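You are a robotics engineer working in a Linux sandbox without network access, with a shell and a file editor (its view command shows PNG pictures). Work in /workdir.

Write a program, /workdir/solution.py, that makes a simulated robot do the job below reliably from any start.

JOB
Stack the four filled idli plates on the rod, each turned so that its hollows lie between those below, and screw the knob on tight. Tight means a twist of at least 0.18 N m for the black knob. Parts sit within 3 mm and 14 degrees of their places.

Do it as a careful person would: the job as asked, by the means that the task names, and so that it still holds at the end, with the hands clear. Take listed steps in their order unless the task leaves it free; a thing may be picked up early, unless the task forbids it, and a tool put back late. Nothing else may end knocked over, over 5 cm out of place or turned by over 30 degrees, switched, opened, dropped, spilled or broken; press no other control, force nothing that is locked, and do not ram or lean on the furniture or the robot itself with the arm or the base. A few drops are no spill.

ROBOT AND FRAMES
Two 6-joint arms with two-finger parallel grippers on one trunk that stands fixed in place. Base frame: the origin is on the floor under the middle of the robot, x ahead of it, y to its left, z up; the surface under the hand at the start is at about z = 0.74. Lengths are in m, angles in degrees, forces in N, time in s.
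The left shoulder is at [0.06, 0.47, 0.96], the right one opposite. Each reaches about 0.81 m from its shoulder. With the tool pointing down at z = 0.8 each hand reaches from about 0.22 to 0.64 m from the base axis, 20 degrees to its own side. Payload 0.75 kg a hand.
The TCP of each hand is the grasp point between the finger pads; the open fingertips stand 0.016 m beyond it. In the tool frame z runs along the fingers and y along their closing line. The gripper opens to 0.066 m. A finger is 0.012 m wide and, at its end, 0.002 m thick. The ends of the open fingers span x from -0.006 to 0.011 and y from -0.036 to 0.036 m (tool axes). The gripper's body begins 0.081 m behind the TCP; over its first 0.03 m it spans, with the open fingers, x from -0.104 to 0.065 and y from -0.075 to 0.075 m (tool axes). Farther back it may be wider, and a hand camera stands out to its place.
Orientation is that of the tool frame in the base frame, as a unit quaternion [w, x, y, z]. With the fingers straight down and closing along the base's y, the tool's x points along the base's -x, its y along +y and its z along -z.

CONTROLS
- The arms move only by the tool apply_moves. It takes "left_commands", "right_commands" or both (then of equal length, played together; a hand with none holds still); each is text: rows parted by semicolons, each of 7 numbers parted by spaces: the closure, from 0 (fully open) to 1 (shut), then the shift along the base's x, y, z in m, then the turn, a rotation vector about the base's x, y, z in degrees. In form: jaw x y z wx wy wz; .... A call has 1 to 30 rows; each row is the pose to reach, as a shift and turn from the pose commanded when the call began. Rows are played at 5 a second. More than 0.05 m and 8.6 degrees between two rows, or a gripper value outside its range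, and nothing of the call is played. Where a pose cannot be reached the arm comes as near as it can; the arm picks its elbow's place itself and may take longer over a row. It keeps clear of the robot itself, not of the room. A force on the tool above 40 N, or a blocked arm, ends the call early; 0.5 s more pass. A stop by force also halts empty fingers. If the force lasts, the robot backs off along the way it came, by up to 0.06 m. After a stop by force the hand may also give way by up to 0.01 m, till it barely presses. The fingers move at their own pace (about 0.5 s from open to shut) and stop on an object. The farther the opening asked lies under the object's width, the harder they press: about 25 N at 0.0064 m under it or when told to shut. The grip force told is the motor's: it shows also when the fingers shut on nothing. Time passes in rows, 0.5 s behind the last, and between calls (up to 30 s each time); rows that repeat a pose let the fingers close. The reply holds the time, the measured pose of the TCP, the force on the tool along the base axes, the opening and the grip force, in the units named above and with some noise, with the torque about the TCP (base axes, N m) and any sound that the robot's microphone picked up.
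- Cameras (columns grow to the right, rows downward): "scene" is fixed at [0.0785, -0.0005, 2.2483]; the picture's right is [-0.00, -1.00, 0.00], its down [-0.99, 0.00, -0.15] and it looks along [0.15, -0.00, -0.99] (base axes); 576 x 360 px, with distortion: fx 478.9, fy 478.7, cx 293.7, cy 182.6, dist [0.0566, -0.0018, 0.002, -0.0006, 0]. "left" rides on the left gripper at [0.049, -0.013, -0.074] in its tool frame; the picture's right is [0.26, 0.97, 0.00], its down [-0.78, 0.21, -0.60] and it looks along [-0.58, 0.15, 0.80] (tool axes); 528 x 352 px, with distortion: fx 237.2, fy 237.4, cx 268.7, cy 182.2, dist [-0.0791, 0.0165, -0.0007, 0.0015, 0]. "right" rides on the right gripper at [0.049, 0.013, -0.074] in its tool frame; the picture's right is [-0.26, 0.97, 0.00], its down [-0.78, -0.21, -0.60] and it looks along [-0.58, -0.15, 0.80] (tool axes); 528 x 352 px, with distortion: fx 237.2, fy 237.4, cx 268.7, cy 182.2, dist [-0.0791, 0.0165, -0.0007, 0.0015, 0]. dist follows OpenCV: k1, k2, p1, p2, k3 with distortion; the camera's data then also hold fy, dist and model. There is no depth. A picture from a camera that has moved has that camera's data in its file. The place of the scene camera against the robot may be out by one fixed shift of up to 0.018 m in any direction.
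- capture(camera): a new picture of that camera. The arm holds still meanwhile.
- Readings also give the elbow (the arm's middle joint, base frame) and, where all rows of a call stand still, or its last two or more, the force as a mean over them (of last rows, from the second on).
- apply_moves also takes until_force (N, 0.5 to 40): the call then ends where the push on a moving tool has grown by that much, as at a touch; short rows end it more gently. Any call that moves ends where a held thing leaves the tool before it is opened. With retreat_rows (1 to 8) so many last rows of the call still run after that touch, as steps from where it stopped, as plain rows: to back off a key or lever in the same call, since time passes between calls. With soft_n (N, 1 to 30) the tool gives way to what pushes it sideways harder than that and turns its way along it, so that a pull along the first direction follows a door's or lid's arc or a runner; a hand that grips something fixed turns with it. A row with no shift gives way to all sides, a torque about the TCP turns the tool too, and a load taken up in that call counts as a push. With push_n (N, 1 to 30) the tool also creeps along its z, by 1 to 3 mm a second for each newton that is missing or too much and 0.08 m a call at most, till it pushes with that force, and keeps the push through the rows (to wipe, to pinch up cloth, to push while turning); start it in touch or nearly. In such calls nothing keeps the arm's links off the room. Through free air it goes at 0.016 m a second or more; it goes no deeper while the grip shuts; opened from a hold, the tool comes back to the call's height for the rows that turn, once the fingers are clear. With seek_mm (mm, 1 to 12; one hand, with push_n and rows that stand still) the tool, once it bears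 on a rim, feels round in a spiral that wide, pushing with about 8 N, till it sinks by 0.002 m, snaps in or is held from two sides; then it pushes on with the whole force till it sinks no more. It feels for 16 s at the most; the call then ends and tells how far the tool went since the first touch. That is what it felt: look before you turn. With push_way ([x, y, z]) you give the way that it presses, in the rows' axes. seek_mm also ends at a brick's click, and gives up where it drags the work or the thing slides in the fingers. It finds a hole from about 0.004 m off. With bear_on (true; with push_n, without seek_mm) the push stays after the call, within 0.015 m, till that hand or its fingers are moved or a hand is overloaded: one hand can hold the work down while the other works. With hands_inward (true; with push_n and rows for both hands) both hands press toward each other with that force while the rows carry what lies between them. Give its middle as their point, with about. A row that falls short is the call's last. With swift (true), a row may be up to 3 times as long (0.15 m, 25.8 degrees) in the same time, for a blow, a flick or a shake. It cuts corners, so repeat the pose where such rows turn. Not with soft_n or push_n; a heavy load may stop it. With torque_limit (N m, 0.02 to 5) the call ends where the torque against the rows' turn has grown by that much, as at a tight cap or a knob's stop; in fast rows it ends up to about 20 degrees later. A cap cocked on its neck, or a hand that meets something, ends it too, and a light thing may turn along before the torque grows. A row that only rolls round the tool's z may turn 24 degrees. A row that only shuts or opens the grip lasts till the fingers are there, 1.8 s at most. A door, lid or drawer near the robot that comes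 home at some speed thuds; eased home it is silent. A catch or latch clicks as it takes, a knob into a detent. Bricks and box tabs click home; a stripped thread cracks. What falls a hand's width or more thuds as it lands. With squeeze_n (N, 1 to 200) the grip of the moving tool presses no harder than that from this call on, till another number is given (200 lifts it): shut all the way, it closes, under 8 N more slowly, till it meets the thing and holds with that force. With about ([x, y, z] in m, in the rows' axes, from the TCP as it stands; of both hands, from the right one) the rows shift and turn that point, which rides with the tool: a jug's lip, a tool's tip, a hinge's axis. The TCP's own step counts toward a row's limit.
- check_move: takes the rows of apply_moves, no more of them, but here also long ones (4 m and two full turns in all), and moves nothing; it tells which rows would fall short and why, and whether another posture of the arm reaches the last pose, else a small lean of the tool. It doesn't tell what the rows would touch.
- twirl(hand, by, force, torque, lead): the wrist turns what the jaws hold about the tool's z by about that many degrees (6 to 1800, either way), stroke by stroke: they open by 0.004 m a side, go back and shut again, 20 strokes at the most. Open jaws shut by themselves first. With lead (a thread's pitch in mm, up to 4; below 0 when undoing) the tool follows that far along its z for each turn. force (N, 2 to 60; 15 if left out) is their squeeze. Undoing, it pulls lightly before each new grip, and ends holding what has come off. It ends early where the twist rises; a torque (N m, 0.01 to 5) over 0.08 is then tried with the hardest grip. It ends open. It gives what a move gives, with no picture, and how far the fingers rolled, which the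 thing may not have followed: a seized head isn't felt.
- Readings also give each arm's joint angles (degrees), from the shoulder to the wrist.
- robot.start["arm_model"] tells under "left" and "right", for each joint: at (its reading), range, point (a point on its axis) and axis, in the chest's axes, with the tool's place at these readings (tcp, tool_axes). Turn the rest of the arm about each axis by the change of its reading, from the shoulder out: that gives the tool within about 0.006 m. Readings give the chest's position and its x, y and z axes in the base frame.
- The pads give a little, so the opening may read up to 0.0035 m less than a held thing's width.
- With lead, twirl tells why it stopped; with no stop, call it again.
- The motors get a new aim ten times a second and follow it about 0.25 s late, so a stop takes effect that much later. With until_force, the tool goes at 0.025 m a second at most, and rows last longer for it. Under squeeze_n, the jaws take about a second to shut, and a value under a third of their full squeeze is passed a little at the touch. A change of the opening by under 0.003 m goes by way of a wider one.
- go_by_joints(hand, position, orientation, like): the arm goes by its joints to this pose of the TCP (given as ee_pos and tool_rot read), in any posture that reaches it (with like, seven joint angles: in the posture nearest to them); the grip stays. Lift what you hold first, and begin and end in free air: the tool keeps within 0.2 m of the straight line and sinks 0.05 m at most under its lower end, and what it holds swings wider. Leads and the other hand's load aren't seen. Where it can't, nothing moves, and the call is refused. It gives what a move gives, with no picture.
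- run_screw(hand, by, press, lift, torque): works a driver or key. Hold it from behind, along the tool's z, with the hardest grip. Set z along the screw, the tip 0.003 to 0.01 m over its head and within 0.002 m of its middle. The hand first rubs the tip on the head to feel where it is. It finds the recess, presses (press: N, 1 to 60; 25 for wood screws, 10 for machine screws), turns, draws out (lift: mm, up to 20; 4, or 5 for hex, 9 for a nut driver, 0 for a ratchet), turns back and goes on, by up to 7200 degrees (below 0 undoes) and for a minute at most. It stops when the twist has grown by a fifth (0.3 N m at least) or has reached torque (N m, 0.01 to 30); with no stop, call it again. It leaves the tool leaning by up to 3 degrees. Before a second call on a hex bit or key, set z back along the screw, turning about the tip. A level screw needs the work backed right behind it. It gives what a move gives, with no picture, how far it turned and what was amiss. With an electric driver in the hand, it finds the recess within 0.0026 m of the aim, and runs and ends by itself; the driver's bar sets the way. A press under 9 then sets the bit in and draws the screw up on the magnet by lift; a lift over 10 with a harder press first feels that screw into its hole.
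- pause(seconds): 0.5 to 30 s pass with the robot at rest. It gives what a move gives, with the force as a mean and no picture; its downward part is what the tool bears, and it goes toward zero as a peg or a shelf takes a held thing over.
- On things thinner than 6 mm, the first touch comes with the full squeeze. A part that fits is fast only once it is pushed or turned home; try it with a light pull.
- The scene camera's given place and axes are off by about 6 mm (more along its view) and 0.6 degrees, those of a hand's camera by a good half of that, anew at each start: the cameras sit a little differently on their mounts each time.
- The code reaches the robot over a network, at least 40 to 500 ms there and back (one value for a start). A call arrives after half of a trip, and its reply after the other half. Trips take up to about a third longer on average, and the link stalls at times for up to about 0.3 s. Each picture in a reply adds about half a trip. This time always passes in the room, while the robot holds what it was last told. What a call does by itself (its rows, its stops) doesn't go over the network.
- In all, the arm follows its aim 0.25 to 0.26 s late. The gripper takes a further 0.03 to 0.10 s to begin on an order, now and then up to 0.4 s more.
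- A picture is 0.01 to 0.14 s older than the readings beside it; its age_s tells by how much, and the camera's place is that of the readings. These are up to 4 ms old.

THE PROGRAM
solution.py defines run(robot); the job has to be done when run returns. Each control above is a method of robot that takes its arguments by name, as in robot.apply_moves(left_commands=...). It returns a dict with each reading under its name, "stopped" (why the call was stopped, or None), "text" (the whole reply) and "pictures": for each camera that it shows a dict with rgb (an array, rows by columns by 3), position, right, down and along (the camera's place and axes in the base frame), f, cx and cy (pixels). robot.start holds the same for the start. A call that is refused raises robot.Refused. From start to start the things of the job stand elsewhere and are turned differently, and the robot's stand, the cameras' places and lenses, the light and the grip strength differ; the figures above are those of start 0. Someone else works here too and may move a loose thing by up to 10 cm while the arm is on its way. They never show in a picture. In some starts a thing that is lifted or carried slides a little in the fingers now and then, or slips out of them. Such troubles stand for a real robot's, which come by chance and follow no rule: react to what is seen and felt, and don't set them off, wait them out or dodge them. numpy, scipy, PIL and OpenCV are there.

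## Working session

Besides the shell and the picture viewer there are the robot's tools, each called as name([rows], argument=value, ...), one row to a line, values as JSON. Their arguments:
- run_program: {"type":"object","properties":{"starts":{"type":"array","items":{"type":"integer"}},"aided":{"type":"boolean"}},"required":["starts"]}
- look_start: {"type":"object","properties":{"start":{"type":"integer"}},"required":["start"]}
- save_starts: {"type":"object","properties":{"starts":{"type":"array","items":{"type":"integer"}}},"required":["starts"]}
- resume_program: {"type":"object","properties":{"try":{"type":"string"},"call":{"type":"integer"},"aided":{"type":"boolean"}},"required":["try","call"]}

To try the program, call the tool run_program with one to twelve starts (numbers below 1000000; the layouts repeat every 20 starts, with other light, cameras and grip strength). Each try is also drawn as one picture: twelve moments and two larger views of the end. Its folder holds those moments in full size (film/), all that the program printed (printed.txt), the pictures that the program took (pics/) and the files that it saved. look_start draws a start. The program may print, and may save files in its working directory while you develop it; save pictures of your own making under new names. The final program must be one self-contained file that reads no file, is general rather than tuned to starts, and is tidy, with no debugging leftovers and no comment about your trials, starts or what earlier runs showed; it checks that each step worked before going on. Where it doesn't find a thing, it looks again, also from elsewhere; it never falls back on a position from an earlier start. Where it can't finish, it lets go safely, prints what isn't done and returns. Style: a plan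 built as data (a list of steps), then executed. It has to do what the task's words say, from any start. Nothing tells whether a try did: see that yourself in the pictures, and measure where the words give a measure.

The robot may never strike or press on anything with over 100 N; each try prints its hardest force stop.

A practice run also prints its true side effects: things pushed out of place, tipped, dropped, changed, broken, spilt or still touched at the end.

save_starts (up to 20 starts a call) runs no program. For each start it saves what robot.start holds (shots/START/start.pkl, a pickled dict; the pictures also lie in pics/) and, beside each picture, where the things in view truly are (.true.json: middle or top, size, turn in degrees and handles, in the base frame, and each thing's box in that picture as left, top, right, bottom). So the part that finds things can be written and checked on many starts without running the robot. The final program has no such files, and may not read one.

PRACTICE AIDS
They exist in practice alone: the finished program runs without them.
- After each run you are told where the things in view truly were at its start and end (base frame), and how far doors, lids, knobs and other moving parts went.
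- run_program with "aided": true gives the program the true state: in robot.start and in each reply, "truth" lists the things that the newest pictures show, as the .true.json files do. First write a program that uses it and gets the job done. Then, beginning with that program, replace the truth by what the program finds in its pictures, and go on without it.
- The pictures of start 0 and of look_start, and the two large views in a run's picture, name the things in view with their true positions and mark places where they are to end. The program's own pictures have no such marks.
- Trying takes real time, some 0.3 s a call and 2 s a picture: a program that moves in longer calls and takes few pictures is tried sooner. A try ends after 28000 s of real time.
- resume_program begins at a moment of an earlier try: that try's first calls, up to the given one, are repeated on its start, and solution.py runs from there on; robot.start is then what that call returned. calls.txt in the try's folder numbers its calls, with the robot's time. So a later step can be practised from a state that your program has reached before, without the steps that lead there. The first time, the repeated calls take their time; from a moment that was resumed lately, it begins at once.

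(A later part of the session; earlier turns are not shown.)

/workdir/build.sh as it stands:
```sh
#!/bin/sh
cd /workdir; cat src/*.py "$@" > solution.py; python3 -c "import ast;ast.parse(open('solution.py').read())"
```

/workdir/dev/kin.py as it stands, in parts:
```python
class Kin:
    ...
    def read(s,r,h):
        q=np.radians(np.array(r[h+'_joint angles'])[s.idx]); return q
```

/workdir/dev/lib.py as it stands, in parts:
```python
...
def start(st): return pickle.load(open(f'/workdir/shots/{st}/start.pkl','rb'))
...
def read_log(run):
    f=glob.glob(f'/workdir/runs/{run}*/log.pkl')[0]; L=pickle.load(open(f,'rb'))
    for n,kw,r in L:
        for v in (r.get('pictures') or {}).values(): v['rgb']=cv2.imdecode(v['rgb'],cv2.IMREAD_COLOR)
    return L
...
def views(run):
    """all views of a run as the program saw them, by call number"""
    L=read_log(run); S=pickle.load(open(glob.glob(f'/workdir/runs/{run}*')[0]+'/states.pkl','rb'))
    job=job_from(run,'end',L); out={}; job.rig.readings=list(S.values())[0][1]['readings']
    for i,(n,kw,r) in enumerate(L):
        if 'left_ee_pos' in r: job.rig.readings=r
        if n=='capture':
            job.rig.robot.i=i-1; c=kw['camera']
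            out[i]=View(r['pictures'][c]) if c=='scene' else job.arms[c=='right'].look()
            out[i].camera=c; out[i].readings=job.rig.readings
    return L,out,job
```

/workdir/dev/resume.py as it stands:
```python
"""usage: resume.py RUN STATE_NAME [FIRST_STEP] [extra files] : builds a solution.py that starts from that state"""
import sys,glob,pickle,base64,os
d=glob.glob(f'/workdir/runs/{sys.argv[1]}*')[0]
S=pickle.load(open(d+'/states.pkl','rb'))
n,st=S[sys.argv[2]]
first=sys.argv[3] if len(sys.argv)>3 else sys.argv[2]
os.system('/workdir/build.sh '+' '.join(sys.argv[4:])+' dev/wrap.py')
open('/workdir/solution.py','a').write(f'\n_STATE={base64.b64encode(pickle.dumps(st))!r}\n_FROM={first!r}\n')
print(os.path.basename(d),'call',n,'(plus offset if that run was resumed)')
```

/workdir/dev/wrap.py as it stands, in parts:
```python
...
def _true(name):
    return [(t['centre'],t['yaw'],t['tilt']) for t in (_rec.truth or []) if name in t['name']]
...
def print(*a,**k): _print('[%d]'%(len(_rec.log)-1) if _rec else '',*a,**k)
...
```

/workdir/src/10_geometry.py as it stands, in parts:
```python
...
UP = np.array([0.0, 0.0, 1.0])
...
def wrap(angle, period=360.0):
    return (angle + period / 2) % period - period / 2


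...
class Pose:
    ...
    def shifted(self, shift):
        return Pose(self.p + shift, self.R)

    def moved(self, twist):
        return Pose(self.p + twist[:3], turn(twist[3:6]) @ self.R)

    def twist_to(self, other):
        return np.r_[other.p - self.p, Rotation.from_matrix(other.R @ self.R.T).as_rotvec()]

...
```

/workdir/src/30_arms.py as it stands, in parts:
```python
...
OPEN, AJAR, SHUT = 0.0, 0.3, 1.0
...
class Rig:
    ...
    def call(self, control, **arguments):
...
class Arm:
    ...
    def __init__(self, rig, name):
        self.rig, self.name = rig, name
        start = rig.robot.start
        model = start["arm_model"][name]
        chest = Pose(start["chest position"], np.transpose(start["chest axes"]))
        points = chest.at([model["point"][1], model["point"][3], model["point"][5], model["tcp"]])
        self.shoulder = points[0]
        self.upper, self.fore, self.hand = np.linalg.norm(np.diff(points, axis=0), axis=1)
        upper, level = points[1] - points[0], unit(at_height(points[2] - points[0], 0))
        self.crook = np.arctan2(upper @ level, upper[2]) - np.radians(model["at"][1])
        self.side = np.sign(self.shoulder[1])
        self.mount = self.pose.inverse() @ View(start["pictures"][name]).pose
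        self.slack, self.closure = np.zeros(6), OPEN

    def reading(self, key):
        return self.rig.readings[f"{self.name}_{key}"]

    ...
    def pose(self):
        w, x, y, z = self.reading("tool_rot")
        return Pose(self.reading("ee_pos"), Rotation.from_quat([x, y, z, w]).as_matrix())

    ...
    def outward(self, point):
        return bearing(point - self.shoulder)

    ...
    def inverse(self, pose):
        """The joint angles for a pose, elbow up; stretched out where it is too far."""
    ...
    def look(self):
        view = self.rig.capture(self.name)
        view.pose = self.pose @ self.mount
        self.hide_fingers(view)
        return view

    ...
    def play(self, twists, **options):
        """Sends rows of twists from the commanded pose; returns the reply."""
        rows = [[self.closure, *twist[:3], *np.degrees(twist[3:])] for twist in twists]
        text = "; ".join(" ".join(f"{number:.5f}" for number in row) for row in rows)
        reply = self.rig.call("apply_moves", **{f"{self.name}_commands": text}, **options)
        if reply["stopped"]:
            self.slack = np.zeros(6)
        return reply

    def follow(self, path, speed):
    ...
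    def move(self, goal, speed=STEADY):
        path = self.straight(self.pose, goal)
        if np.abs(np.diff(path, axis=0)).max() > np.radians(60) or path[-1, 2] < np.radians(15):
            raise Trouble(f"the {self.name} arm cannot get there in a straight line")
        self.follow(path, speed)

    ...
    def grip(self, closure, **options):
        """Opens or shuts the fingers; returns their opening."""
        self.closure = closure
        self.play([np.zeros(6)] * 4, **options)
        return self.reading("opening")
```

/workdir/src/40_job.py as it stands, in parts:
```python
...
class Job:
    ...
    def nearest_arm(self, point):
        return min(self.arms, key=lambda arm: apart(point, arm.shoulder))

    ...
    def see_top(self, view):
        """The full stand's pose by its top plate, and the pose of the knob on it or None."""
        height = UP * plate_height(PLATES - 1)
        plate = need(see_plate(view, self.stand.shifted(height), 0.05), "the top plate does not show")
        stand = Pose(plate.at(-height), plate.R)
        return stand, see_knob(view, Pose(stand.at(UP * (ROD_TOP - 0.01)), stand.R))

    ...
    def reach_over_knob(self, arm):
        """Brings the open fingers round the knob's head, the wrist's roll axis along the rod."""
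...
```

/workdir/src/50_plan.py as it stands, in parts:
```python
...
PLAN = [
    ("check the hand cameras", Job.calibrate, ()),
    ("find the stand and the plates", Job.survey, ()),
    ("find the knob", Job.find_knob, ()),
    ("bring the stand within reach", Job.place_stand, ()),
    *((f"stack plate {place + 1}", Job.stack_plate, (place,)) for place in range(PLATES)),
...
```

View /workdir/runs/015_start4/film.png

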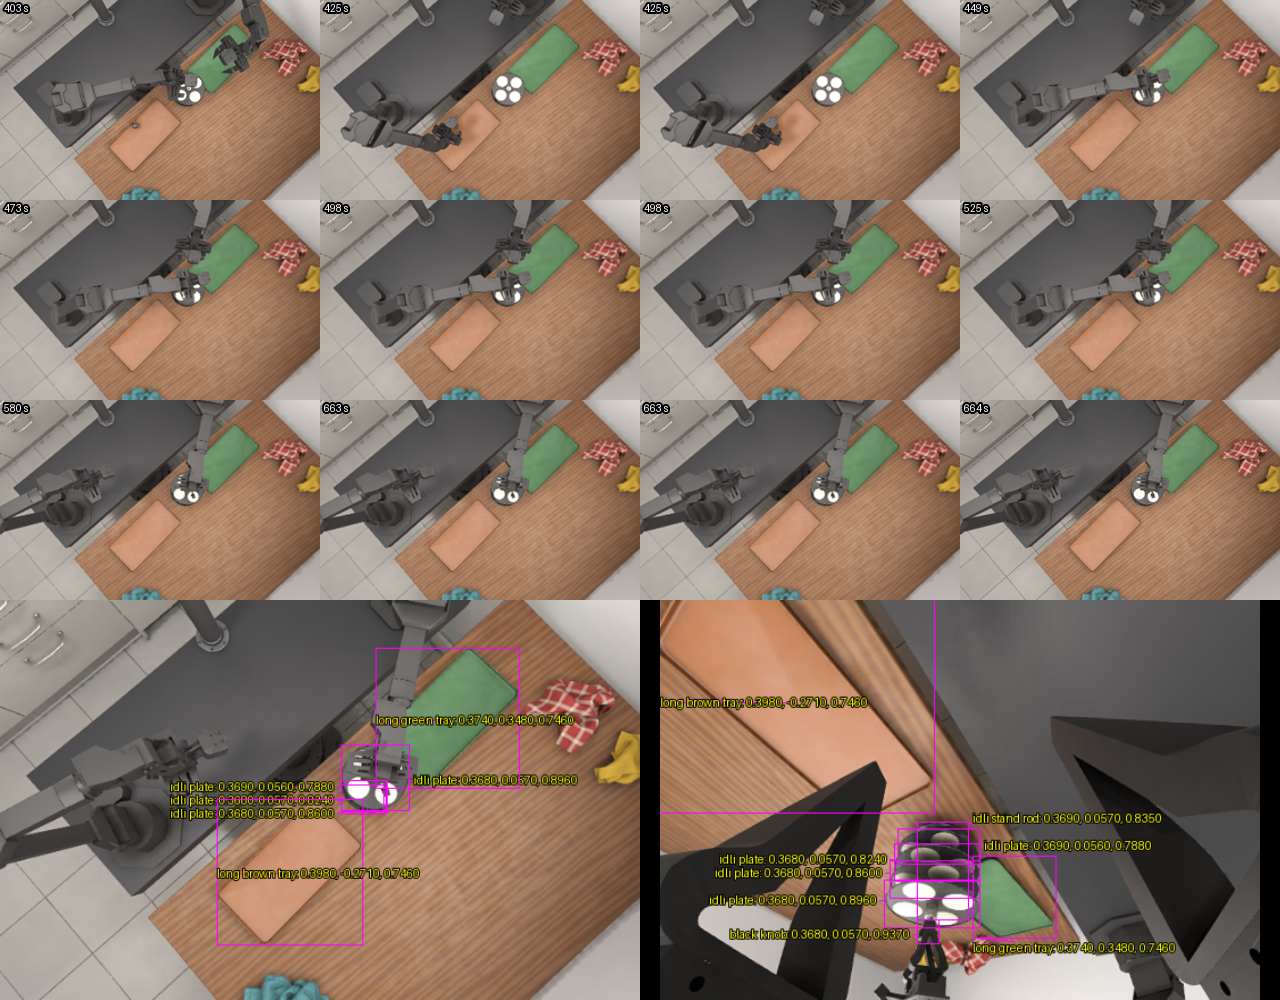

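```bash
cd /workdir && cat > /tmp/a.py <<'E'
exec(open('/workdir/dev/lib.py').read())
L=read_log('014'); print(L[-2][2]['text'])
s=start(4); print(s['arm_model']['left']); 
for st in range(6): s=start(st); print(s['left_tool_rot'],s['right_tool_rot'],s['left_ee_pos'])
E
python3 /tmp/a.py
```

```text
t: 546.6
left_ee_pos: [0.3746, 0.0612, 0.9476]
left_tool_rot: [0.011, 0.449, 0.893, 0.022]
left_wrist_force: [-2.7, 3.4, 1.1]
left_moment: [-0.04, -0.14, -0.03]
left_opening: 0.0659
left_gripper_force: 0.0
left_joint angles: [53.5, 34.0, 0.0, 61.4, -2.8, 84.6, 0.3]
left_elbow: [0.1912, 0.2963, 1.1754]
right_ee_pos: [0.1204, -0.2544, 1.0451]
right_tool_rot: [0.017, -0.606, 0.795, 0.008]
right_wrist_force: [2.1, 5.4, 0.3]
right_moment: [0.07, 0.04, -0.03]
right_opening: 0.0661
right_gripper_force: 0.1
right_joint angles: [74.7, -27.0, 0.0, 118.9, -0.4, 86.1, 0.0]
right_elbow: [0.0382, -0.5459, 1.2545]
left joints allow a turn about the tool's z of: [170.0, -170.0]
chest position: [-0.0001, 0.0, 0.9598]
chest axes: [[1.0, 0.0, 0.0], [0.0, 1.0, 0.0], [0.0, 0.0, 1.0]]
{'at': [60.21, 14.62, 0.0, 70.75, 0.01, 95.4, 60.14], 'range': [[-175.0, 175.0], [-104.0, 70.0], [0.0, 0.0], [2.0, 178.0], [-175.0, 175.0], [-105.0, 126.0], [-175.0, 175.0]], 'point': [[0.06, 0.47, -0.0481], [0.06, 0.47, 0.0], [0.06, 0.47, 0.0], [0.1263, 0.3543, 0.2753], [0.2253, 0.1813, 0.2914], [0.2748, 0.0948, 0.2995], [0.2741, 0.096, 0.1947]], 'axis': [[0.0, 0.0, -1.0], [0.8678, 0.4969, 0.0], [0.0, 0.0, 0.0], [0.8678, 0.4969, 0.0], [-0.4952, 0.865, -0.0807], [0.8678, 0.4969, -0.0002], [0.0069, -0.0115, 0.9999]], 'slides': [False, False, False, False, False, False, False], 'tcp': [0.2735, 0.0971, 0.0997], 'tool_axes': [[-1.0, 0.0004, 0.0061], [0.0005, 0.9999, 0.0115], [-0.0061, 0.0115, -0.9999]]}
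[-0.004, 0.001, 1.0, 0.004] [-0.003, -0.001, 1.0, -0.005] [0.3743, 0.1871, 0.9991]
[-0.004, 0.001, 1.0, 0.004] [-0.004, 0.0, 1.0, -0.006] [0.4143, 0.2823, 0.9915]
[-0.004, 0.0, 1.0, 0.005] [-0.003, -0.001, 1.0, -0.004] [0.2707, 0.1048, 1.0776]
[-0.004, 0.0, 1.0, 0.004] [-0.003, 0.0, 1.0, -0.005] [0.3281, 0.1329, 1.0497]
[-0.003, 0.0, 1.0, 0.006] [-0.004, -0.001, 1.0, -0.003] [0.2736, 0.097, 1.0597]
[-0.003, 0.0, 1.0, 0.006] [-0.003, 0.0, 1.0, -0.003] [0.285, 0.0532, 1.0648]
```

```bash
cd /workdir && cat > dev/x1.py <<'E'

def _exp(job):
    arm=job.nearest_arm(job.stand.p)
    def show(r,tag):
        print(tag,r['stopped'], 'roll',arm.reading('joint angles')[6], 'M',arm.reading('moment'), 'F',arm.reading('wrist_force'), arm.pose.p, arm.reading('opening'),arm.reading('gripper_force'))
        print('        knob',_true('knob'),'rod',_true('rod'),'plates',[t[1] for t in sorted(_true('plate'),key=lambda t:t[0][2])], r['t'])
    az=arm.outward(job.stand.p)
    arm.move(arm.pose.shifted(0.05*UP))
    goal=arm.pose; x,y,z,w=Rotation.from_matrix(goal.R).as_quat()
    r=job.rig.call('go_by_joints',hand=arm.name,position=list(goal.p),orientation=[w,x,y,z],like=arm.reading('joint angles')); show(r,'anchor'); print(r['text'][-300:])
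    arm.aim=goal; arm.slack=np.zeros(6)
    play=arm.play
    def play2(tw,**o):
        r=play(tw,**o); arm.aim=arm.pose if r['stopped'] else arm.aim.moved(tw[-1]); return r
    arm.play=play2
    job.reach_over_knob(arm)
    print('aim err',np.round(np.degrees(arm.pose.twist_to(arm.aim)[3:]),2),np.round(1000*arm.pose.twist_to(arm.aim)[:3],1))
    def roll(deg,adv=0,step=20,**o):
        n=int(np.ceil(abs(deg)/step)); ax=arm.aim.axis
        return arm.play([np.r_[ax*adv,ax*np.radians(deg)]*s for s in np.arange(1,n+1)/n],**o)
    arm.grip(AJAR)
    show(roll(-144),'back')
    for k in range(11):
        arm.grip(SHUT); show(job.rig.readings,'shut')
        q0=arm.reading('joint angles')[6]
        r=roll(288,0.001,14,torque_limit=0.25); show(r,'turn')
        show(job.rig.call('pause',seconds=0.5),'pause')
        arm.grip(AJAR)
        show(roll(arm.reading('joint angles')[6]-144),'back')
        v=arm.look()
        try:
            stand,knob=job.see_top(v); print('    seen',np.round((stand.inverse()@knob).p*1000,1),'yaw',round(stand.yaw,1),'tool',np.round(1000*(arm.pose.inverse()@knob).p,1),np.round(np.degrees((arm.pose.R.T@stand.axis)[:2]),1))
        except Exception as e: print(e)
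        if r['stopped']: break
    del arm.play
PLAN.append(('exp',_exp,()))
E
sed -i 's/out\[i\].camera=c;/out[i].tool=job.arms[c=="right"].pose; out[i].camera=c;/' dev/lib.py
python3 dev/resume.py 014_start4 end exp dev/x1.py
```

```text
014_start4 call 125 (plus offset if that run was resumed)
```

resume_program(try="014_start4", call=407, aided=true)

```text
start 4: the program ran to its end; ended at 732 s after 82 calls; force stops 0; side effects: none; picture: runs/016_start4/film.png
truly, at the start (base frame, m): idli stand rod middle [0.519, 0.038, 0.835], turned -97.0 degrees; idli plate middle [0.368, 0.448, 0.762], turned 103.0 degrees; idli plate middle [0.379, 0.249, 0.762], turned 125.0 degrees; idli plate middle [0.393, -0.171, 0.762], turned 156.0 degrees; idli plate middle [0.403, -0.37, 0.762], turned 114.0 degrees; black knob middle [0.326, -0.274, 0.76], turned 93.0 degrees; long brown tray middle [0.398, -0.271, 0.746], turned -87.0 degrees; long green tray middle [0.374, 0.349, 0.746], turned -87.0 degrees
truly, at the end (base frame, m): idli stand rod middle [0.378, 0.058, 0.835], turned 17.0 degrees; idli plate middle [0.377, 0.058, 0.824], turned -160.0 degrees; idli plate middle [0.378, 0.058, 0.788], turned -109.0 degrees; idli plate middle [0.378, 0.058, 0.86], turned -114.0 degrees; idli plate middle [0.378, 0.058, 0.896], turned -160.0 degrees; black knob middle [0.378, 0.058, 0.93], turned 130.0 degrees; long green tray middle [0.374, 0.348, 0.746], turned -87.0 degrees; long brown tray middle [0.398, -0.271, 0.746], turned -87.0 degrees
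02 33.3
[67]         knob [([0.376, 0.058, 0.93], -19.0, 0)] rod [([0.376, 0.058, 0.835], -135.0, 0)] plates [99.0, 48.0, 94.0, 48.0] 692.1
[69] back None roll 143.3 M [0.16, 0.02, -0.01] F [-0.8, 0.9, 1.0] [0.3777 0.06   0.9399] 0.0463 0.1
[69]         knob [([0.376, 0.058, 0.93], -19.0, 0)] rod [([0.376, 0.058, 0.835], -135.0, 0)] plates [99.0, 48.0, 94.0, 48.0] 697.4
[70]     seen [ -0.7   0.8 172. ] yaw -45.0 tool [ 0.6 -0.  27.7] [ 1.  -0.3]
[71] shut None roll 143.8 M [0.16, 0.65, -0.06] F [3.8, -4.6, 5.5] [0.3779 0.0601 0.9398] 0.0303 33.5
[71]         knob [([0.376, 0.058, 0.93], -19.0, 0)] rod [([0.376, 0.058, 0.835], -135.0, 0)] plates [99.0, 48.0, 94.0, 48.0] 700.3
[72] turn None roll -142.7 M [0.0, 0.09, 0.27] F [0.5, -0.8, 1.5] [0.378  0.0592 0.9397] 0.03 32.8
[72]         knob [([0.377, 0.058, 0.93], 55.0, 0)] rod [([0.377, 0.058, 0.835], -59.0, 0)] plates [175.0, 124.0, 170.0, 124.0] 708.0
[73] pause None roll -143.0 M [-0.02, 0.09, 0.26] F [0.4, -2.4, 2.2] [0.378  0.0592 0.9397] 0.03 33.4
[73]         knob [([0.377, 0.058, 0.93], 55.0, 0)] rod [([0.377, 0.058, 0.835], -59.0, 0)] plates [175.0, 124.0, 170.0, 124.0] 709.1
[75] back None roll 143.4 M [0.26, 0.12, -0.01] F [2.8, -3.8, 1.8] [0.3784 0.0603 0.9391] 0.0462 0.1
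[75]         knob [([0.377, 0.058, 0.93], 55.0, 0)] rod [([0.377, 0.058, 0.835], -59.0, 0)] plates [175.0, 124.0, 170.0, 124.0] 714.5
[76]     seen [  0.5   1.4 172.2] yaw 30.8 tool [ 1.1 -0.  26.6] [ 1.  -0.5]
[77] shut None roll 143.6 M [-0.2, -0.41, -0.06] F [-5.7, 8.6, -0.2] [0.3789 0.0602 0.9388] 0.0304 32.6
[77]         knob [([0.377, 0.058, 0.93], 55.0, 0)] rod [([0.377, 0.058, 0.835], -59.0, 0)] plates [175.0, 124.0, 170.0, 124.0] 717.9
[78] turn None roll -142.4 M [-0.18, 0.29, 0.35] F [2.7, -4.3, 3.5] [0.3789 0.0592 0.9385] 0.0304 33.4
[78]         knob [([0.378, 0.058, 0.93], 130.0, 0)] rod [([0.378, 0.058, 0.835], 17.0, 0)] plates [-109.0, -160.0, -114.0, -160.0] 725.1
[79] pause None roll -142.7 M [-0.09, 0.21, 0.29] F [2.7, -3.2, 3.6] [0.3789 0.0592 0.9385] 0.0304 32.1
[79]         knob [([0.378, 0.058, 0.93], 130.0, 0)] rod [([0.378, 0.058, 0.835], 17.0, 0)] plates [-109.0, -160.0, -114.0, -160.0] 726.3
[81] back None roll 143.1 M [0.1, 0.03, 0.0] F [-0.7, 0.2, 0.4] [0.3781 0.0603 0.938 ] 0.0462 0.0
[81]         knob [([0.378, 0.058, 0.93], 130.0, 0)] rod [([0.378, 0.058, 0.835], 17.0, 0)] plates [-109.0, -160.0, -114.0, -160.0] 731.8
[82]     seen [ -0.2   1.4 171.9] yaw 16.7 tool [ 1.1 -1.4 25.8] [ 1.  -0.3]
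```

```bash
cd /workdir && cat runs/016_start4/printed.txt | cut -c1-190
```

```text
[0] == exp 546.6
[2] anchor None roll -0.2 M [0.2, 0.18, 0.01] F [2.1, -2.8, 4.8] [0.3741 0.0606 0.9911] 0.0659 0.2
[2]         knob [([0.374, 0.06, 0.938], 45.0, 0)] rod [([0.374, 0.06, 0.835], -97.0, 0)] plates [138.0, 87.0, 133.0, 87.0] 548.9
[2] [0.8, 5.5, 0.0]
right_moment: [0.12, 0.01, 0.01]
right_opening: 0.0659
right_gripper_force: 0.0
right_joint angles: [74.7, -27.1, 0.0, 118.9, -0.4, 86.0, -0.1]
right_elbow: [0.039, -0.5529, 1.2534]
chest position: [-0.0001, 0.0, 0.9598]
chest axes: [[1.0, 0.0, 0.0], [0.0, 1.0, 0.0], [0.0, 0.0, 1.0]]
[4]   over [  4.8  10.5 -16.8] [ 0.8 -2.5 -0. ] [  1.1  -0.1 178.3]
[7]   over [ -1.1   0.4 -28.1] [-0.1  0.  -0. ] [  1.5  -0.8 178.4]
[9]   over [ -0.6  -1.9 -10.9] [-0.2 -0.   0.1] [  1.3  -0.4 179.5]
[14]   over [-0.5  0.2  0.1] [ 0.1  0.1 -0.3] [  1.3  -0.3 179.8]
[14] aim err [-1.43 -1.16 -0.17] [ 2.8 -1.8 11.8]
[16] back None roll 143.9 M [0.14, 0.12, 0.04] F [2.1, -2.1, 1.8] [0.377  0.0601 0.9474] 0.0458 0.0
[16]         knob [([0.374, 0.06, 0.938], 45.0, 0)] rod [([0.374, 0.06, 0.835], -97.0, 0)] plates [138.0, 87.0, 133.0, 87.0] 566.2
[17] shut None roll 144.3 M [0.06, -0.21, 0.04] F [0.0, -1.6, 1.3] [0.3764 0.0598 0.9472] 0.0305 33.1
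[17]         knob [([0.374, 0.059, 0.938], 45.0, 0)] rod [([0.374, 0.059, 0.835], -97.0, 0)] plates [138.0, 87.0, 133.0, 87.0] 567.8
[18] turn None roll -143.3 M [0.44, 0.25, 0.03] F [3.6, -4.8, 0.3] [0.3775 0.0605 0.9466] 0.0305 32.7
[18]         knob [([0.375, 0.059, 0.937], 118.0, 0)] rod [([0.375, 0.059, 0.835], -99.0, 0)] plates [135.0, 85.0, 131.0, 85.0] 572.7
[19] pause None roll -143.6 M [0.52, 0.2, 0.1] F [4.3, -5.5, 2.9] [0.3776 0.0604 0.9465] 0.0305 33.3
[19]         knob [([0.375, 0.059, 0.937], 118.0, 0)] rod [([0.375, 0.059, 0.835], -99.0, 0)] plates [135.0, 85.0, 130.0, 85.0] 573.9
[21] back None roll 143.4 M [0.02, -0.06, -0.02] F [-2.2, 2.4, -0.6] [0.3771 0.0604 0.9464] 0.0465 0.0
[21]         knob [([0.375, 0.059, 0.937], 118.0, 0)] rod [([0.375, 0.059, 0.835], -99.0, 0)] plates [135.0, 84.0, 130.0, 85.0] 579.2
[22]     seen [ -0.2   1.2 178.7] yaw -8.6 tool [ 0.5  0.2 27.4] [ 0.9 -0.2]
[23] shut None roll 143.8 M [0.06, 0.27, 0.01] F [2.3, -1.3, 2.1] [0.3773 0.0604 0.9464] 0.0301 33.0
[23]         knob [([0.375, 0.059, 0.937], 118.0, 0)] rod [([0.375, 0.059, 0.835], -99.0, 0)] plates [135.0, 84.0, 130.0, 85.0] 582.7
[24] turn None roll -143.4 M [-0.29, 0.07, 0.04] F [-0.8, -0.1, 1.2] [0.3766 0.0602 0.9457] 0.0303 32.7
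[24]         knob [([0.375, 0.059, 0.936], -169.0, 0)] rod [([0.375, 0.059, 0.835], -99.0, 0)] plates [135.0, 85.0, 131.0, 85.0] 587.6
[25] pause None roll -144.0 M [-0.49, -0.08, 0.0] F [-3.9, 5.1, -0.6] [0.3766 0.0602 0.9457] 0.0303 32.6
[25]         knob [([0.375, 0.059, 0.936], -170.0, 0)] rod [([0.375, 0.059, 0.835], -99.0, 0)] plates [135.0, 85.0, 130.0, 85.0] 588.8
[27] back None roll 143.4 M [0.1, -0.01, -0.02] F [-0.3, 1.3, -1.0] [0.3772 0.0603 0.9455] 0.0462 0.1
[27]         knob [([0.375, 0.059, 0.936], -170.0, 0)] rod [([0.375, 0.059, 0.835], -99.0, 0)] plates [135.0, 85.0, 130.0, 85.0] 594.2
[28]     seen [ -0.2   1.1 177.8] yaw -8.6 tool [ 0.3  0.3 27.4] [ 0.9 -0.2]
[29] shut None roll 143.7 M [0.0, 0.31, 0.02] F [1.6, -1.3, 2.3] [0.3773 0.0604 0.9454] 0.0303 33.2
[29]         knob [([0.375, 0.059, 0.936], -170.0, 0)] rod [([0.375, 0.059, 0.835], -99.0, 0)] plates [135.0, 85.0, 130.0, 85.0] 596.8
[30] turn None roll -143.6 M [0.17, 0.37, 0.1] F [-1.4, 1.1, 0.1] [0.3768 0.0606 0.9447] 0.0303 33.1
[30]         knob [([0.375, 0.059, 0.935], -97.0, 0)] rod [([0.375, 0.059, 0.835], -99.0, 0)] plates [135.0, 85.0, 131.0, 85.0] 601.7
[31] pause None roll -143.9 M [0.1, 0.3, 0.08] F [-1.5, 2.0, -0.4] [0.3769 0.0606 0.9447] 0.0303 32.8
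[31]         knob [([0.375, 0.059, 0.935], -97.0, 0)] rod [([0.375, 0.059, 0.835], -99.0, 0)] plates [135.0, 85.0, 131.0, 85.0] 602.9
[33] back None roll 143.1 M [-0.09, -0.21, -0.05] F [-4.3, 7.1, -1.8] [0.3775 0.06   0.945 ] 0.0459 0.1
[33]         knob [([0.375, 0.059, 0.935], -97.0, 0)] rod [([0.375, 0.059, 0.835], -99.0, 0)] plates [135.0, 85.0, 131.0, 85.0] 608.2
[34]     seen [  0.    1.1 176.7] yaw -8.5 tool [-0.3  0.5 28.1] [ 1.  -0.3]
[35] shut None roll 143.7 M [0.06, 0.24, -0.04] F [2.8, -3.1, 4.2] [0.3772 0.0597 0.945 ] 0.0301 33.1
[35]         knob [([0.375, 0.059, 0.935], -97.0, 0)] rod [([0.375, 0.059, 0.835], -99.0, 0)] plates [135.0, 85.0, 131.0, 85.0] 610.7
[36] turn None roll -143.6 M [0.19, 0.38, 0.05] F [6.8, -9.0, 9.0] [0.3782 0.0598 0.9444] 0.0301 32.7
[36]         knob [([0.375, 0.059, 0.934], -24.0, 0)] rod [([0.376, 0.059, 0.835], -100.0, 0)] plates [135.0, 84.0, 130.0, 84.0] 615.6
[37] pause None roll -143.8 M [-0.11, 0.12, 0.08] F [2.7, -3.2, 2.8] [0.3782 0.0598 0.9444] 0.0301 32.6
[37]         knob [([0.376, 0.059, 0.934], -24.0, 0)] rod [([0.376, 0.059, 0.835], -100.0, 0)] plates [135.0, 84.0, 130.0, 84.0] 616.8
[39] back None roll 143.3 M [0.25, 0.13, -0.01] F [5.5, -8.0, 3.8] [0.3784 0.0601 0.9437] 0.0461 0.0
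[39]         knob [([0.376, 0.059, 0.934], -24.0, 0)] rod [([0.376, 0.059, 0.835], -100.0, 0)] plates [135.0, 84.0, 130.0, 84.0] 622.1
[40]     seen [ -0.    1.2 175.7] yaw -9.1 tool [ 0.1  0.9 27.8] [ 1.1 -0.5]
[41] shut None roll 143.7 M [-0.13, -0.56, -0.08] F [-3.7, 3.6, 0.8] [0.3779 0.06   0.9435] 0.0304 33.1
[41]         knob [([0.376, 0.059, 0.934], -24.0, 0)] rod [([0.376, 0.059, 0.835], -100.0, 0)] plates [135.0, 84.0, 130.0, 84.0] 625.0
[42] turn None roll -143.4 M [0.05, 0.12, 0.02] F [-4.4, 5.7, -0.7] [0.3772 0.0603 0.943 ] 0.0302 32.6
[42]         knob [([0.375, 0.059, 0.933], 49.0, 0)] rod [([0.375, 0.059, 0.835], -100.0, 0)] plates [135.0, 84.0, 130.0, 84.0] 629.9
[43] pause None roll -143.8 M [-0.05, 0.06, 0.07] F [-6.1, 8.1, -0.1] [0.3772 0.0602 0.943 ] 0.0302 33.0
[43]         knob [([0.375, 0.059, 0.933], 49.0, 0)] rod [([0.375, 0.059, 0.835], -100.0, 0)] plates [135.0, 84.0, 130.0, 84.0] 631.0
[45] back None roll 143.1 M [0.25, 0.12, 0.0] F [4.8, -5.9, 2.3] [0.3783 0.06   0.9426] 0.046 0.0
[45]         knob [([0.375, 0.059, 0.933], 49.0, 0)] rod [([0.375, 0.059, 0.835], -100.0, 0)] plates [135.0, 84.0, 130.0, 84.0] 636.4
[46]     seen [ -0.1   1.2 174.7] yaw -9.0 tool [-0.1  1.1 27.5] [ 1.  -0.5]
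[47] shut None roll 143.5 M [0.33, -0.17, -0.06] F [7.4, -10.7, 8.7] [0.3778 0.0597 0.9422] 0.0304 33.1
[47]         knob [([0.375, 0.059, 0.933], 49.0, 0)] rod [([0.375, 0.059, 0.835], -100.0, 0)] plates [135.0, 84.0, 130.0, 84.0] 639.2
[48] turn None roll -143.7 M [0.08, 0.17, 0.05] F [-4.8, 4.2, 0.4] [0.3771 0.0602 0.9417] 0.0304 33.0
[48]         knob [([0.375, 0.059, 0.932], 122.0, 0)] rod [([0.375, 0.059, 0.835], -100.0, 0)] plates [134.0, 84.0, 130.0, 84.0] 644.1
[49] pause None roll -144.1 M [-0.01, 0.04, 0.03] F [-6.2, 7.9, 0.9] [0.3772 0.0601 0.9416] 0.0304 33.2
[49]         knob [([0.375, 0.059, 0.932], 121.0, 0)] rod [([0.375, 0.059, 0.835], -100.0, 0)] plates [134.0, 84.0, 130.0, 84.0] 645.2
[51] back None roll 143.7 M [0.05, 0.0, -0.02] F [0.6, -0.5, -0.4] [0.378  0.0605 0.9415] 0.0464 0.1
[51]         knob [([0.375, 0.059, 0.932], 121.0, 0)] rod [([0.375, 0.059, 0.835], -100.0, 0)] plates [134.0, 84.0, 130.0, 84.0] 650.7
[52]     seen [ -0.3   1.4 173.6] yaw -9.4 tool [ 0.3  1.  27.7] [ 0.9 -0.4]
[53] shut None roll 143.9 M [0.28, -0.13, 0.02] F [3.6, -5.1, 5.2] [0.3778 0.0603 0.9415] 0.0302 32.6
[53]         knob [([0.375, 0.058, 0.932], 121.0, 0)] rod [([0.375, 0.059, 0.835], -100.0, 0)] plates [134.0, 84.0, 130.0, 84.0] 653.6
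[54] turn None roll -143.5 M [-0.02, 0.47, 0.09] F [5.7, -8.5, 6.3] [0.3772 0.0602 0.9409] 0.0303 32.9
[54]         knob [([0.375, 0.059, 0.931], -166.0, 0)] rod [([0.375, 0.059, 0.835], -100.0, 0)] plates [134.0, 84.0, 130.0, 84.0] 658.5
[55] pause None roll -143.8 M [0.0, 0.32, 0.07] F [5.9, -7.9, 8.4] [0.3772 0.0602 0.9409] 0.0303 32.8
[55]         knob [([0.375, 0.059, 0.931], -166.0, 0)] rod [([0.375, 0.059, 0.835], -100.0, 0)] plates [134.0, 84.0, 130.0, 84.0] 659.7
[57] back None roll 143.4 M [0.2, 0.15, 0.01] F [1.1, -0.2, 1.2] [0.3776 0.0608 0.9409] 0.046 0.0
[57]         knob [([0.375, 0.059, 0.931], -166.0, 0)] rod [([0.375, 0.059, 0.835], -100.0, 0)] plates [134.0, 84.0, 130.0, 84.0] 665.0
[58]     seen [ -0.3   1.3 172.6] yaw -9.6 tool [ 0.2  0.9 27.9] [ 1.  -0.3]
[59] shut None roll 143.9 M [0.25, -0.2, 0.03] F [3.2, -6.6, 5.4] [0.3778 0.0602 0.9407] 0.0303 32.9
[59]         knob [([0.376, 0.059, 0.931], -166.0, 0)] rod [([0.375, 0.059, 0.835], -100.0, 0)] plates [134.0, 84.0, 130.0, 84.0] 667.9
[60] turn None roll -142.4 M [0.17, 0.42, 0.35] F [4.4, -8.4, 6.1] [0.3768 0.0591 0.9402] 0.0303 33.2
[60]         knob [([0.375, 0.058, 0.93], -92.0, 0)] rod [([0.375, 0.058, 0.835], 149.0, 0)] plates [24.0, -27.0, 19.0, -27.0] 674.4
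[61] pause None roll -142.8 M [0.08, 0.28, 0.25] F [4.2, -7.9, 6.2] [0.3769 0.0591 0.9401] 0.0303 33.4
[61]         knob [([0.375, 0.058, 0.93], -93.0, 0)] rod [([0.375, 0.058, 0.835], 149.0, 0)] plates [24.0, -27.0, 19.0, -27.0] 675.5
[63] back None roll 143.3 M [0.08, 0.06, -0.03] F [0.3, 1.0, 0.3] [0.3774 0.06   0.9403] 0.046 0.0
[63]         knob [([0.375, 0.058, 0.93], -93.0, 0)] rod [([0.375, 0.058, 0.835], 149.0, 0)] plates [24.0, -27.0, 19.0, -27.0] 680.9
[64]     seen [ -0.6   0.5 172. ] yaw -30.4 tool [ 0.7  0.9 28. ] [ 0.9 -0.4]
[65] shut None roll 143.7 M [0.31, -0.15, -0.01] F [3.2, -5.6, 4.8] [0.3772 0.0598 0.9402] 0.0302 33.1
[65]         knob [([0.375, 0.058, 0.93], -93.0, 0)] rod [([0.375, 0.058, 0.835], 149.0, 0)] plates [24.0, -27.0, 19.0, -27.0] 683.6
[66] turn None roll -142.6 M [-0.13, 0.27, 0.31] F [-0.5, -0.4, 0.7] [0.3771 0.0595 0.94  ] 0.0302 33.2
[66]         knob [([0.376, 0.058, 0.93], -18.0, 0)] rod [([0.376, 0.058, 0.835], -135.0, 0)] plates [99.0, 49.0, 94.0, 49.0] 690.9
[67] pause None roll -143.3 M [-0.04, 0.11, 0.23] F [-0.5, -1.7, 1.5] [0.3772 0.0595 0.94  ] 0.0302 33.3
[67]         knob [([0.376, 0.058, 0.93], -19.0, 0)] rod [([0.376, 0.058, 0.835], -135.0, 0)] plates [99.0, 48.0, 94.0, 48.0] 692.1
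[69] back None roll 143.3 M [0.16, 0.02, -0.01] F [-0.8, 0.9, 1.0] [0.3777 0.06   0.9399] 0.0463 0.1
[69]         knob [([0.376, 0.058, 0.93], -19.0, 0)] rod [([0.376, 0.058, 0.835], -135.0, 0)] plates [99.0, 48.0, 94.0, 48.0] 697.4
[70]     seen [ -0.7   0.8 172. ] yaw -45.0 tool [ 0.6 -0.  27.7] [ 1.  -0.3]
[71] shut None roll 143.8 M [0.16, 0.65, -0.06] F [3.8, -4.6, 5.5] [0.3779 0.0601 0.9398] 0.0303 33.5
[71]         knob [([0.376, 0.058, 0.93], -19.0, 0)] rod [([0.376, 0.058, 0.835], -135.0, 0)] plates [99.0, 48.0, 94.0, 48.0] 700.3
[72] turn None roll -142.7 M [0.0, 0.09, 0.27] F [0.5, -0.8, 1.5] [0.378  0.0592 0.9397] 0.03 32.8
[72]         knob [([0.377, 0.058, 0.93], 55.0, 0)] rod [([0.377, 0.058, 0.835], -59.0, 0)] plates [175.0, 124.0, 170.0, 124.0] 708.0
[73] pause None roll -143.0 M [-0.02, 0.09, 0.26] F [0.4, -2.4, 2.2] [0.378  0.0592 0.9397] 0.03 33.4
[73]         knob [([0.377, 0.058, 0.93], 55.0, 0)] rod [([0.377, 0.058, 0.835], -59.0, 0)] plates [175.0, 124.0, 170.0, 124.0] 709.1
[75] back None roll 143.4 M [0.26, 0.12, -0.01] F [2.8, -3.8, 1.8] [0.3784 0.0603 0.9391] 0.0462 0.1
[75]         knob [([0.377, 0.058, 0.93], 55.0, 0)] rod [([0.377, 0.058, 0.835], -59.0, 0)] plates [175.0, 124.0, 170.0, 124.0] 714.5
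[76]     seen [  0.5   1.4 172.2] yaw 30.8 tool [ 1.1 -0.  26.6] [ 1.  -0.5]
[77] shut None roll 143.6 M [-0.2, -0.41, -0.06] F [-5.7, 8.6, -0.2] [0.3789 0.0602 0.9388] 0.0304 32.6
[77]         knob [([0.377, 0.058, 0.93], 55.0, 0)] rod [([0.377, 0.058, 0.835], -59.0, 0)] plates [175.0, 124.0, 170.0, 124.0] 717.9
[78] turn None roll -142.4 M [-0.18, 0.29, 0.35] F [2.7, -4.3, 3.5] [0.3789 0.0592 0.9385] 0.0304 33.4
[78]         knob [([0.378, 0.058, 0.93], 130.0, 0)] rod [([0.378, 0.058, 0.835], 17.0, 0)] plates [-109.0, -160.0, -114.0, -160.0] 725.1
[79] pause None roll -142.7 M [-0.09, 0.21, 0.29] F [2.7, -3.2, 3.6] [0.3789 0.0592 0.9385] 0.0304 32.1
[79]         knob [([0.378, 0.058, 0.93], 130.0, 0)] rod [([0.378, 0.058, 0.835], 17.0, 0)] plates [-109.0, -160.0, -114.0, -160.0] 726.3
[81] back None roll 143.1 M [0.1, 0.03, 0.0] F [-0.7, 0.2, 0.4] [0.3781 0.0603 0.938 ] 0.0462 0.0
[81]         knob [([0.378, 0.058, 0.93], 130.0, 0)] rod [([0.378, 0.058, 0.835], 17.0, 0)] plates [-109.0, -160.0, -114.0, -160.0] 731.8
[82]     seen [ -0.2   1.4 171.9] yaw 16.7 tool [ 1.1 -1.4 25.8] [ 1.  -0.3]
```

```bash
cd /workdir && python3 - <<'E'
f='src/30_arms.py'; s=open(f).read()
s=s.replace("self.slack, self.closure = np.zeros(6), OPEN","self.aim, self.slack, self.closure = self.pose, np.zeros(6), OPEN")
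s=s.replace('''        if reply["stopped"]:
            self.slack = np.zeros(6)
        return reply
''','''        self.aim = self.aim.moved(twists[-1])
        if reply["stopped"]:
            self.aim, self.slack = self.pose, np.zeros(6)
        return reply

    def anchor(self):
        """Makes the commanded pose exactly known, by sending the arm to where it is."""
        self.aim, self.slack = self.pose, np.zeros(6)
        x, y, z, w = Rotation.from_matrix(self.aim.R).as_quat()
        self.rig.call("go_by_joints", hand=self.name, position=self.aim.p.tolist(), orientation=[w, x, y, z],
                      like=self.reading("joint angles"))

    def roll(self, degrees, step, advance=0.0, **options):
        """Turns the tool about its own axis in rows of step degrees; returns why it stopped, or None."""
        count = max(1, int(np.ceil(abs(degrees) / step)))
        twist = np.r_[advance * self.aim.axis, np.radians(degrees) * self.aim.axis]
        return self.play([twist * (row + 1) / count for row in range(count)], **options)["stopped"]
''')
open(f,'w').write(s)
E
cat > dev/x1.py <<'E'

def _exp(job):
    arm=job.nearest_arm(job.stand.p)
    def show(tag):
        r=job.rig.readings
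        k,s=_true('knob')[0],_true('rod')[0]
        print(tag,'roll',arm.reading('joint angles')[6], 'M',arm.reading('moment'), 'F',arm.reading('wrist_force'), arm.pose.p, arm.reading('opening'),'| knob z',k[0][2],'rel',wrap(k[1]-s[1]),'stand',s, [x for x in r['text'].split('\n') if 'sound' in x or 'hear' in x])
    arm.aim=arm.pose
    arm.move(arm.pose.shifted(0.05*UP)); arm.anchor()
    job.reach_over_knob(arm)
    arm.grip(AJAR); arm.roll(-144,22)
    for k in range(11):
        arm.grip(SHUT); q0=arm.reading('joint angles')[6]
        st=arm.roll(288,14,0.001,torque_limit=0.1); show('turn')
        if st: print(job.rig.readings['text'][-300:])
        rolled=q0-arm.reading('joint angles')[6]
        arm.grip(AJAR); show('open')
        arm.roll(-36*round(rolled/36) if not st else -36*round((rolled-72)/36),22); show('back')
        if st: break
    arm.grip(SHUT); show('shut')
    def step(d,**o):
        ax=arm.aim.axis; arm.play([np.r_[0,0,0,np.radians(d)*ax]]*4,**o); show('step %s %s'%(d,o))
    step(0)
    for i in range(6): step(1.5)
    step(-2)
    for push,lim in ((10,0.3),(10,0.5),(20,0.7),(30,1.2)):
        arm.play([np.zeros(6)]*8,push_n=push); show('push')
        st=arm.roll(20,1,push_n=push,torque_limit=lim); show('tighten %s %s'%(push,lim)); print(job.rig.readings['text'].split('\n')[-2:])
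        step(0); step(-1.5)
    arm.grip(AJAR); show('open')
PLAN.append(('exp',_exp,()))
E
python3 dev/resume.py 014_start4 end exp dev/x1.py
```

```text
014_start4 call 125 (plus offset if that run was resumed)
```

resume_program(try="014_start4", call=407, aided=true)

```text
start 4: the program ran to its end; ended at 727 s after 75 calls; force stops 1, the hardest at 40 N; side effects: none; picture: runs/017_start4/film.png
truly, at the start (base frame, m): idli stand rod middle [0.519, 0.038, 0.835], turned -97.0 degrees; idli plate middle [0.368, 0.448, 0.762], turned 103.0 degrees; idli plate middle [0.379, 0.249, 0.762], turned 125.0 degrees; idli plate middle [0.393, -0.171, 0.762], turned 156.0 degrees; idli plate middle [0.403, -0.37, 0.762], turned 114.0 degrees; black knob middle [0.326, -0.274, 0.76], turned 93.0 degrees; long brown tray middle [0.398, -0.271, 0.746], turned -87.0 degrees; long green tray middle [0.374, 0.349, 0.746], turned -87.0 degrees
truly, at the end (base frame, m): idli stand rod middle [0.381, 0.059, 0.835], turned -130.0 degrees; idli plate middle [0.381, 0.059, 0.824], turned 53.0 degrees; idli plate middle [0.381, 0.058, 0.788], turned 104.0 degrees; idli plate middle [0.381, 0.059, 0.86], turned 99.0 degrees; idli plate middle [0.381, 0.059, 0.896], turned 53.0 degrees; black knob middle [0.381, 0.059, 0.93], turned -35.0 degrees; long green tray middle [0.374, 0.348, 0.746], turned -87.0 degrees; long brown tray middle [0.398, -0.271, 0.746], turned -87.0 degrees
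el 104.0 stand ([0.376, 0.061, 0.835], -123.0, 0) []
[64] ['chest position: [-0.0002, 0.0, 0.9598]', 'chest axes: [[1.0, 0.0, 0.0002], [0.0, 1.0, 0.0], [-0.0002, 0.0, 1.0]]']
[65] step 0 {} roll 39.1 M [0.21, 0.21, 0.43] F [5.0, -7.0, 14.6] [0.3791 0.0622 0.9412] 0.0307 | knob z 0.93 rel 104.0 stand ([0.376, 0.061, 0.835], -123.0, 0) []
[66] step -1.5 {} roll 38.9 M [-0.16, -0.12, -0.01] F [-0.7, 2.6, 9.4] [0.379  0.0622 0.9412] 0.0307 | knob z 0.93 rel 104.0 stand ([0.376, 0.061, 0.835], -123.0, 0) []
[67] push roll 39.0 M [0.68, 0.33, 0.09] F [2.9, -5.7, 25.4] [0.3794 0.062  0.941 ] 0.0307 | knob z 0.93 rel 104.0 stand ([0.376, 0.061, 0.835], -123.0, 0) []
[68] tighten 20 0.7 roll 22.0 M [-0.25, 0.11, 0.77] F [2.5, -1.8, 21.6] [0.3838 0.0602 0.9407] 0.0307 | knob z 0.93 rel 96.0 stand ([0.38, 0.059, 0.835], -130.0, 0) []
[68] ['chest position: [-0.0003, -0.0001, 0.9598]', 'chest axes: [[1.0, 0.0, 0.0002], [0.0, 1.0, 0.0001], [-0.0002, -0.0001, 1.0]]']
[69] step 0 {} roll 21.3 M [-0.19, 0.12, 0.57] F [1.8, -2.2, 22.0] [0.3837 0.0602 0.9407] 0.0307 | knob z 0.93 rel 95.0 stand ([0.38, 0.059, 0.835], -130.0, 0) []
[70] step -1.5 {} roll 21.0 M [0.04, 0.33, 0.19] F [7.5, -8.0, 25.9] [0.3838 0.0602 0.9406] 0.0307 | knob z 0.93 rel 95.0 stand ([0.38, 0.059, 0.835], -130.0, 0) []
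[71] push roll 21.0 M [0.13, 0.31, 0.11] F [2.9, -4.5, 33.7] [0.3841 0.0599 0.9405] 0.0307 | knob z 0.93 rel 95.0 stand ([0.381, 0.059, 0.835], -130.0, 0) []
[72]   stopped: stopped in row 13 (left hand): the force on the tool passed its limit at 40 N (the readings are from after the stop); the commanded pose is now the measured one
[72] tighten 30 1.2 roll 9.0 M [-0.16, -0.44, -0.08] F [-1.7, 1.5, -0.3] [0.3846 0.0587 0.9352] 0.0284 | knob z 0.93 rel 95.0 stand ([0.381, 0.059, 0.835], -131.0, 0) []
[72] ['stops so far: 1, the hardest at 40 N', 'stopped in row 13 (left hand): the force on the tool passed its limit at 40 N (the readings are from after the stop); the commanded pose is now the measured one']
[73] step 0 {} roll 9.1 M [0.11, -0.25, -0.08] F [-2.1, 1.7, 0.0] [0.3844 0.0588 0.9351] 0.0285 | knob z 0.93 rel 95.0 stand ([0.381, 0.059, 0.835], -131.0, 0) []
[74] step -1.5 {} roll 10.2 M [0.01, -0.15, -0.27] F [-0.9, 1.6, 0.0] [0.3846 0.059  0.9352] 0.0285 | knob z 0.93 rel 95.0 stand ([0.381, 0.059, 0.835], -130.0, 0) []
[75] open roll 10.9 M [0.02, -0.08, -0.01] F [-1.1, 0.3, 0.3] [0.3846 0.0589 0.9352] 0.0465 | knob z 0.93 rel 95.0 stand ([0.381, 0.059, 0.835], -130.0, 0) []
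```

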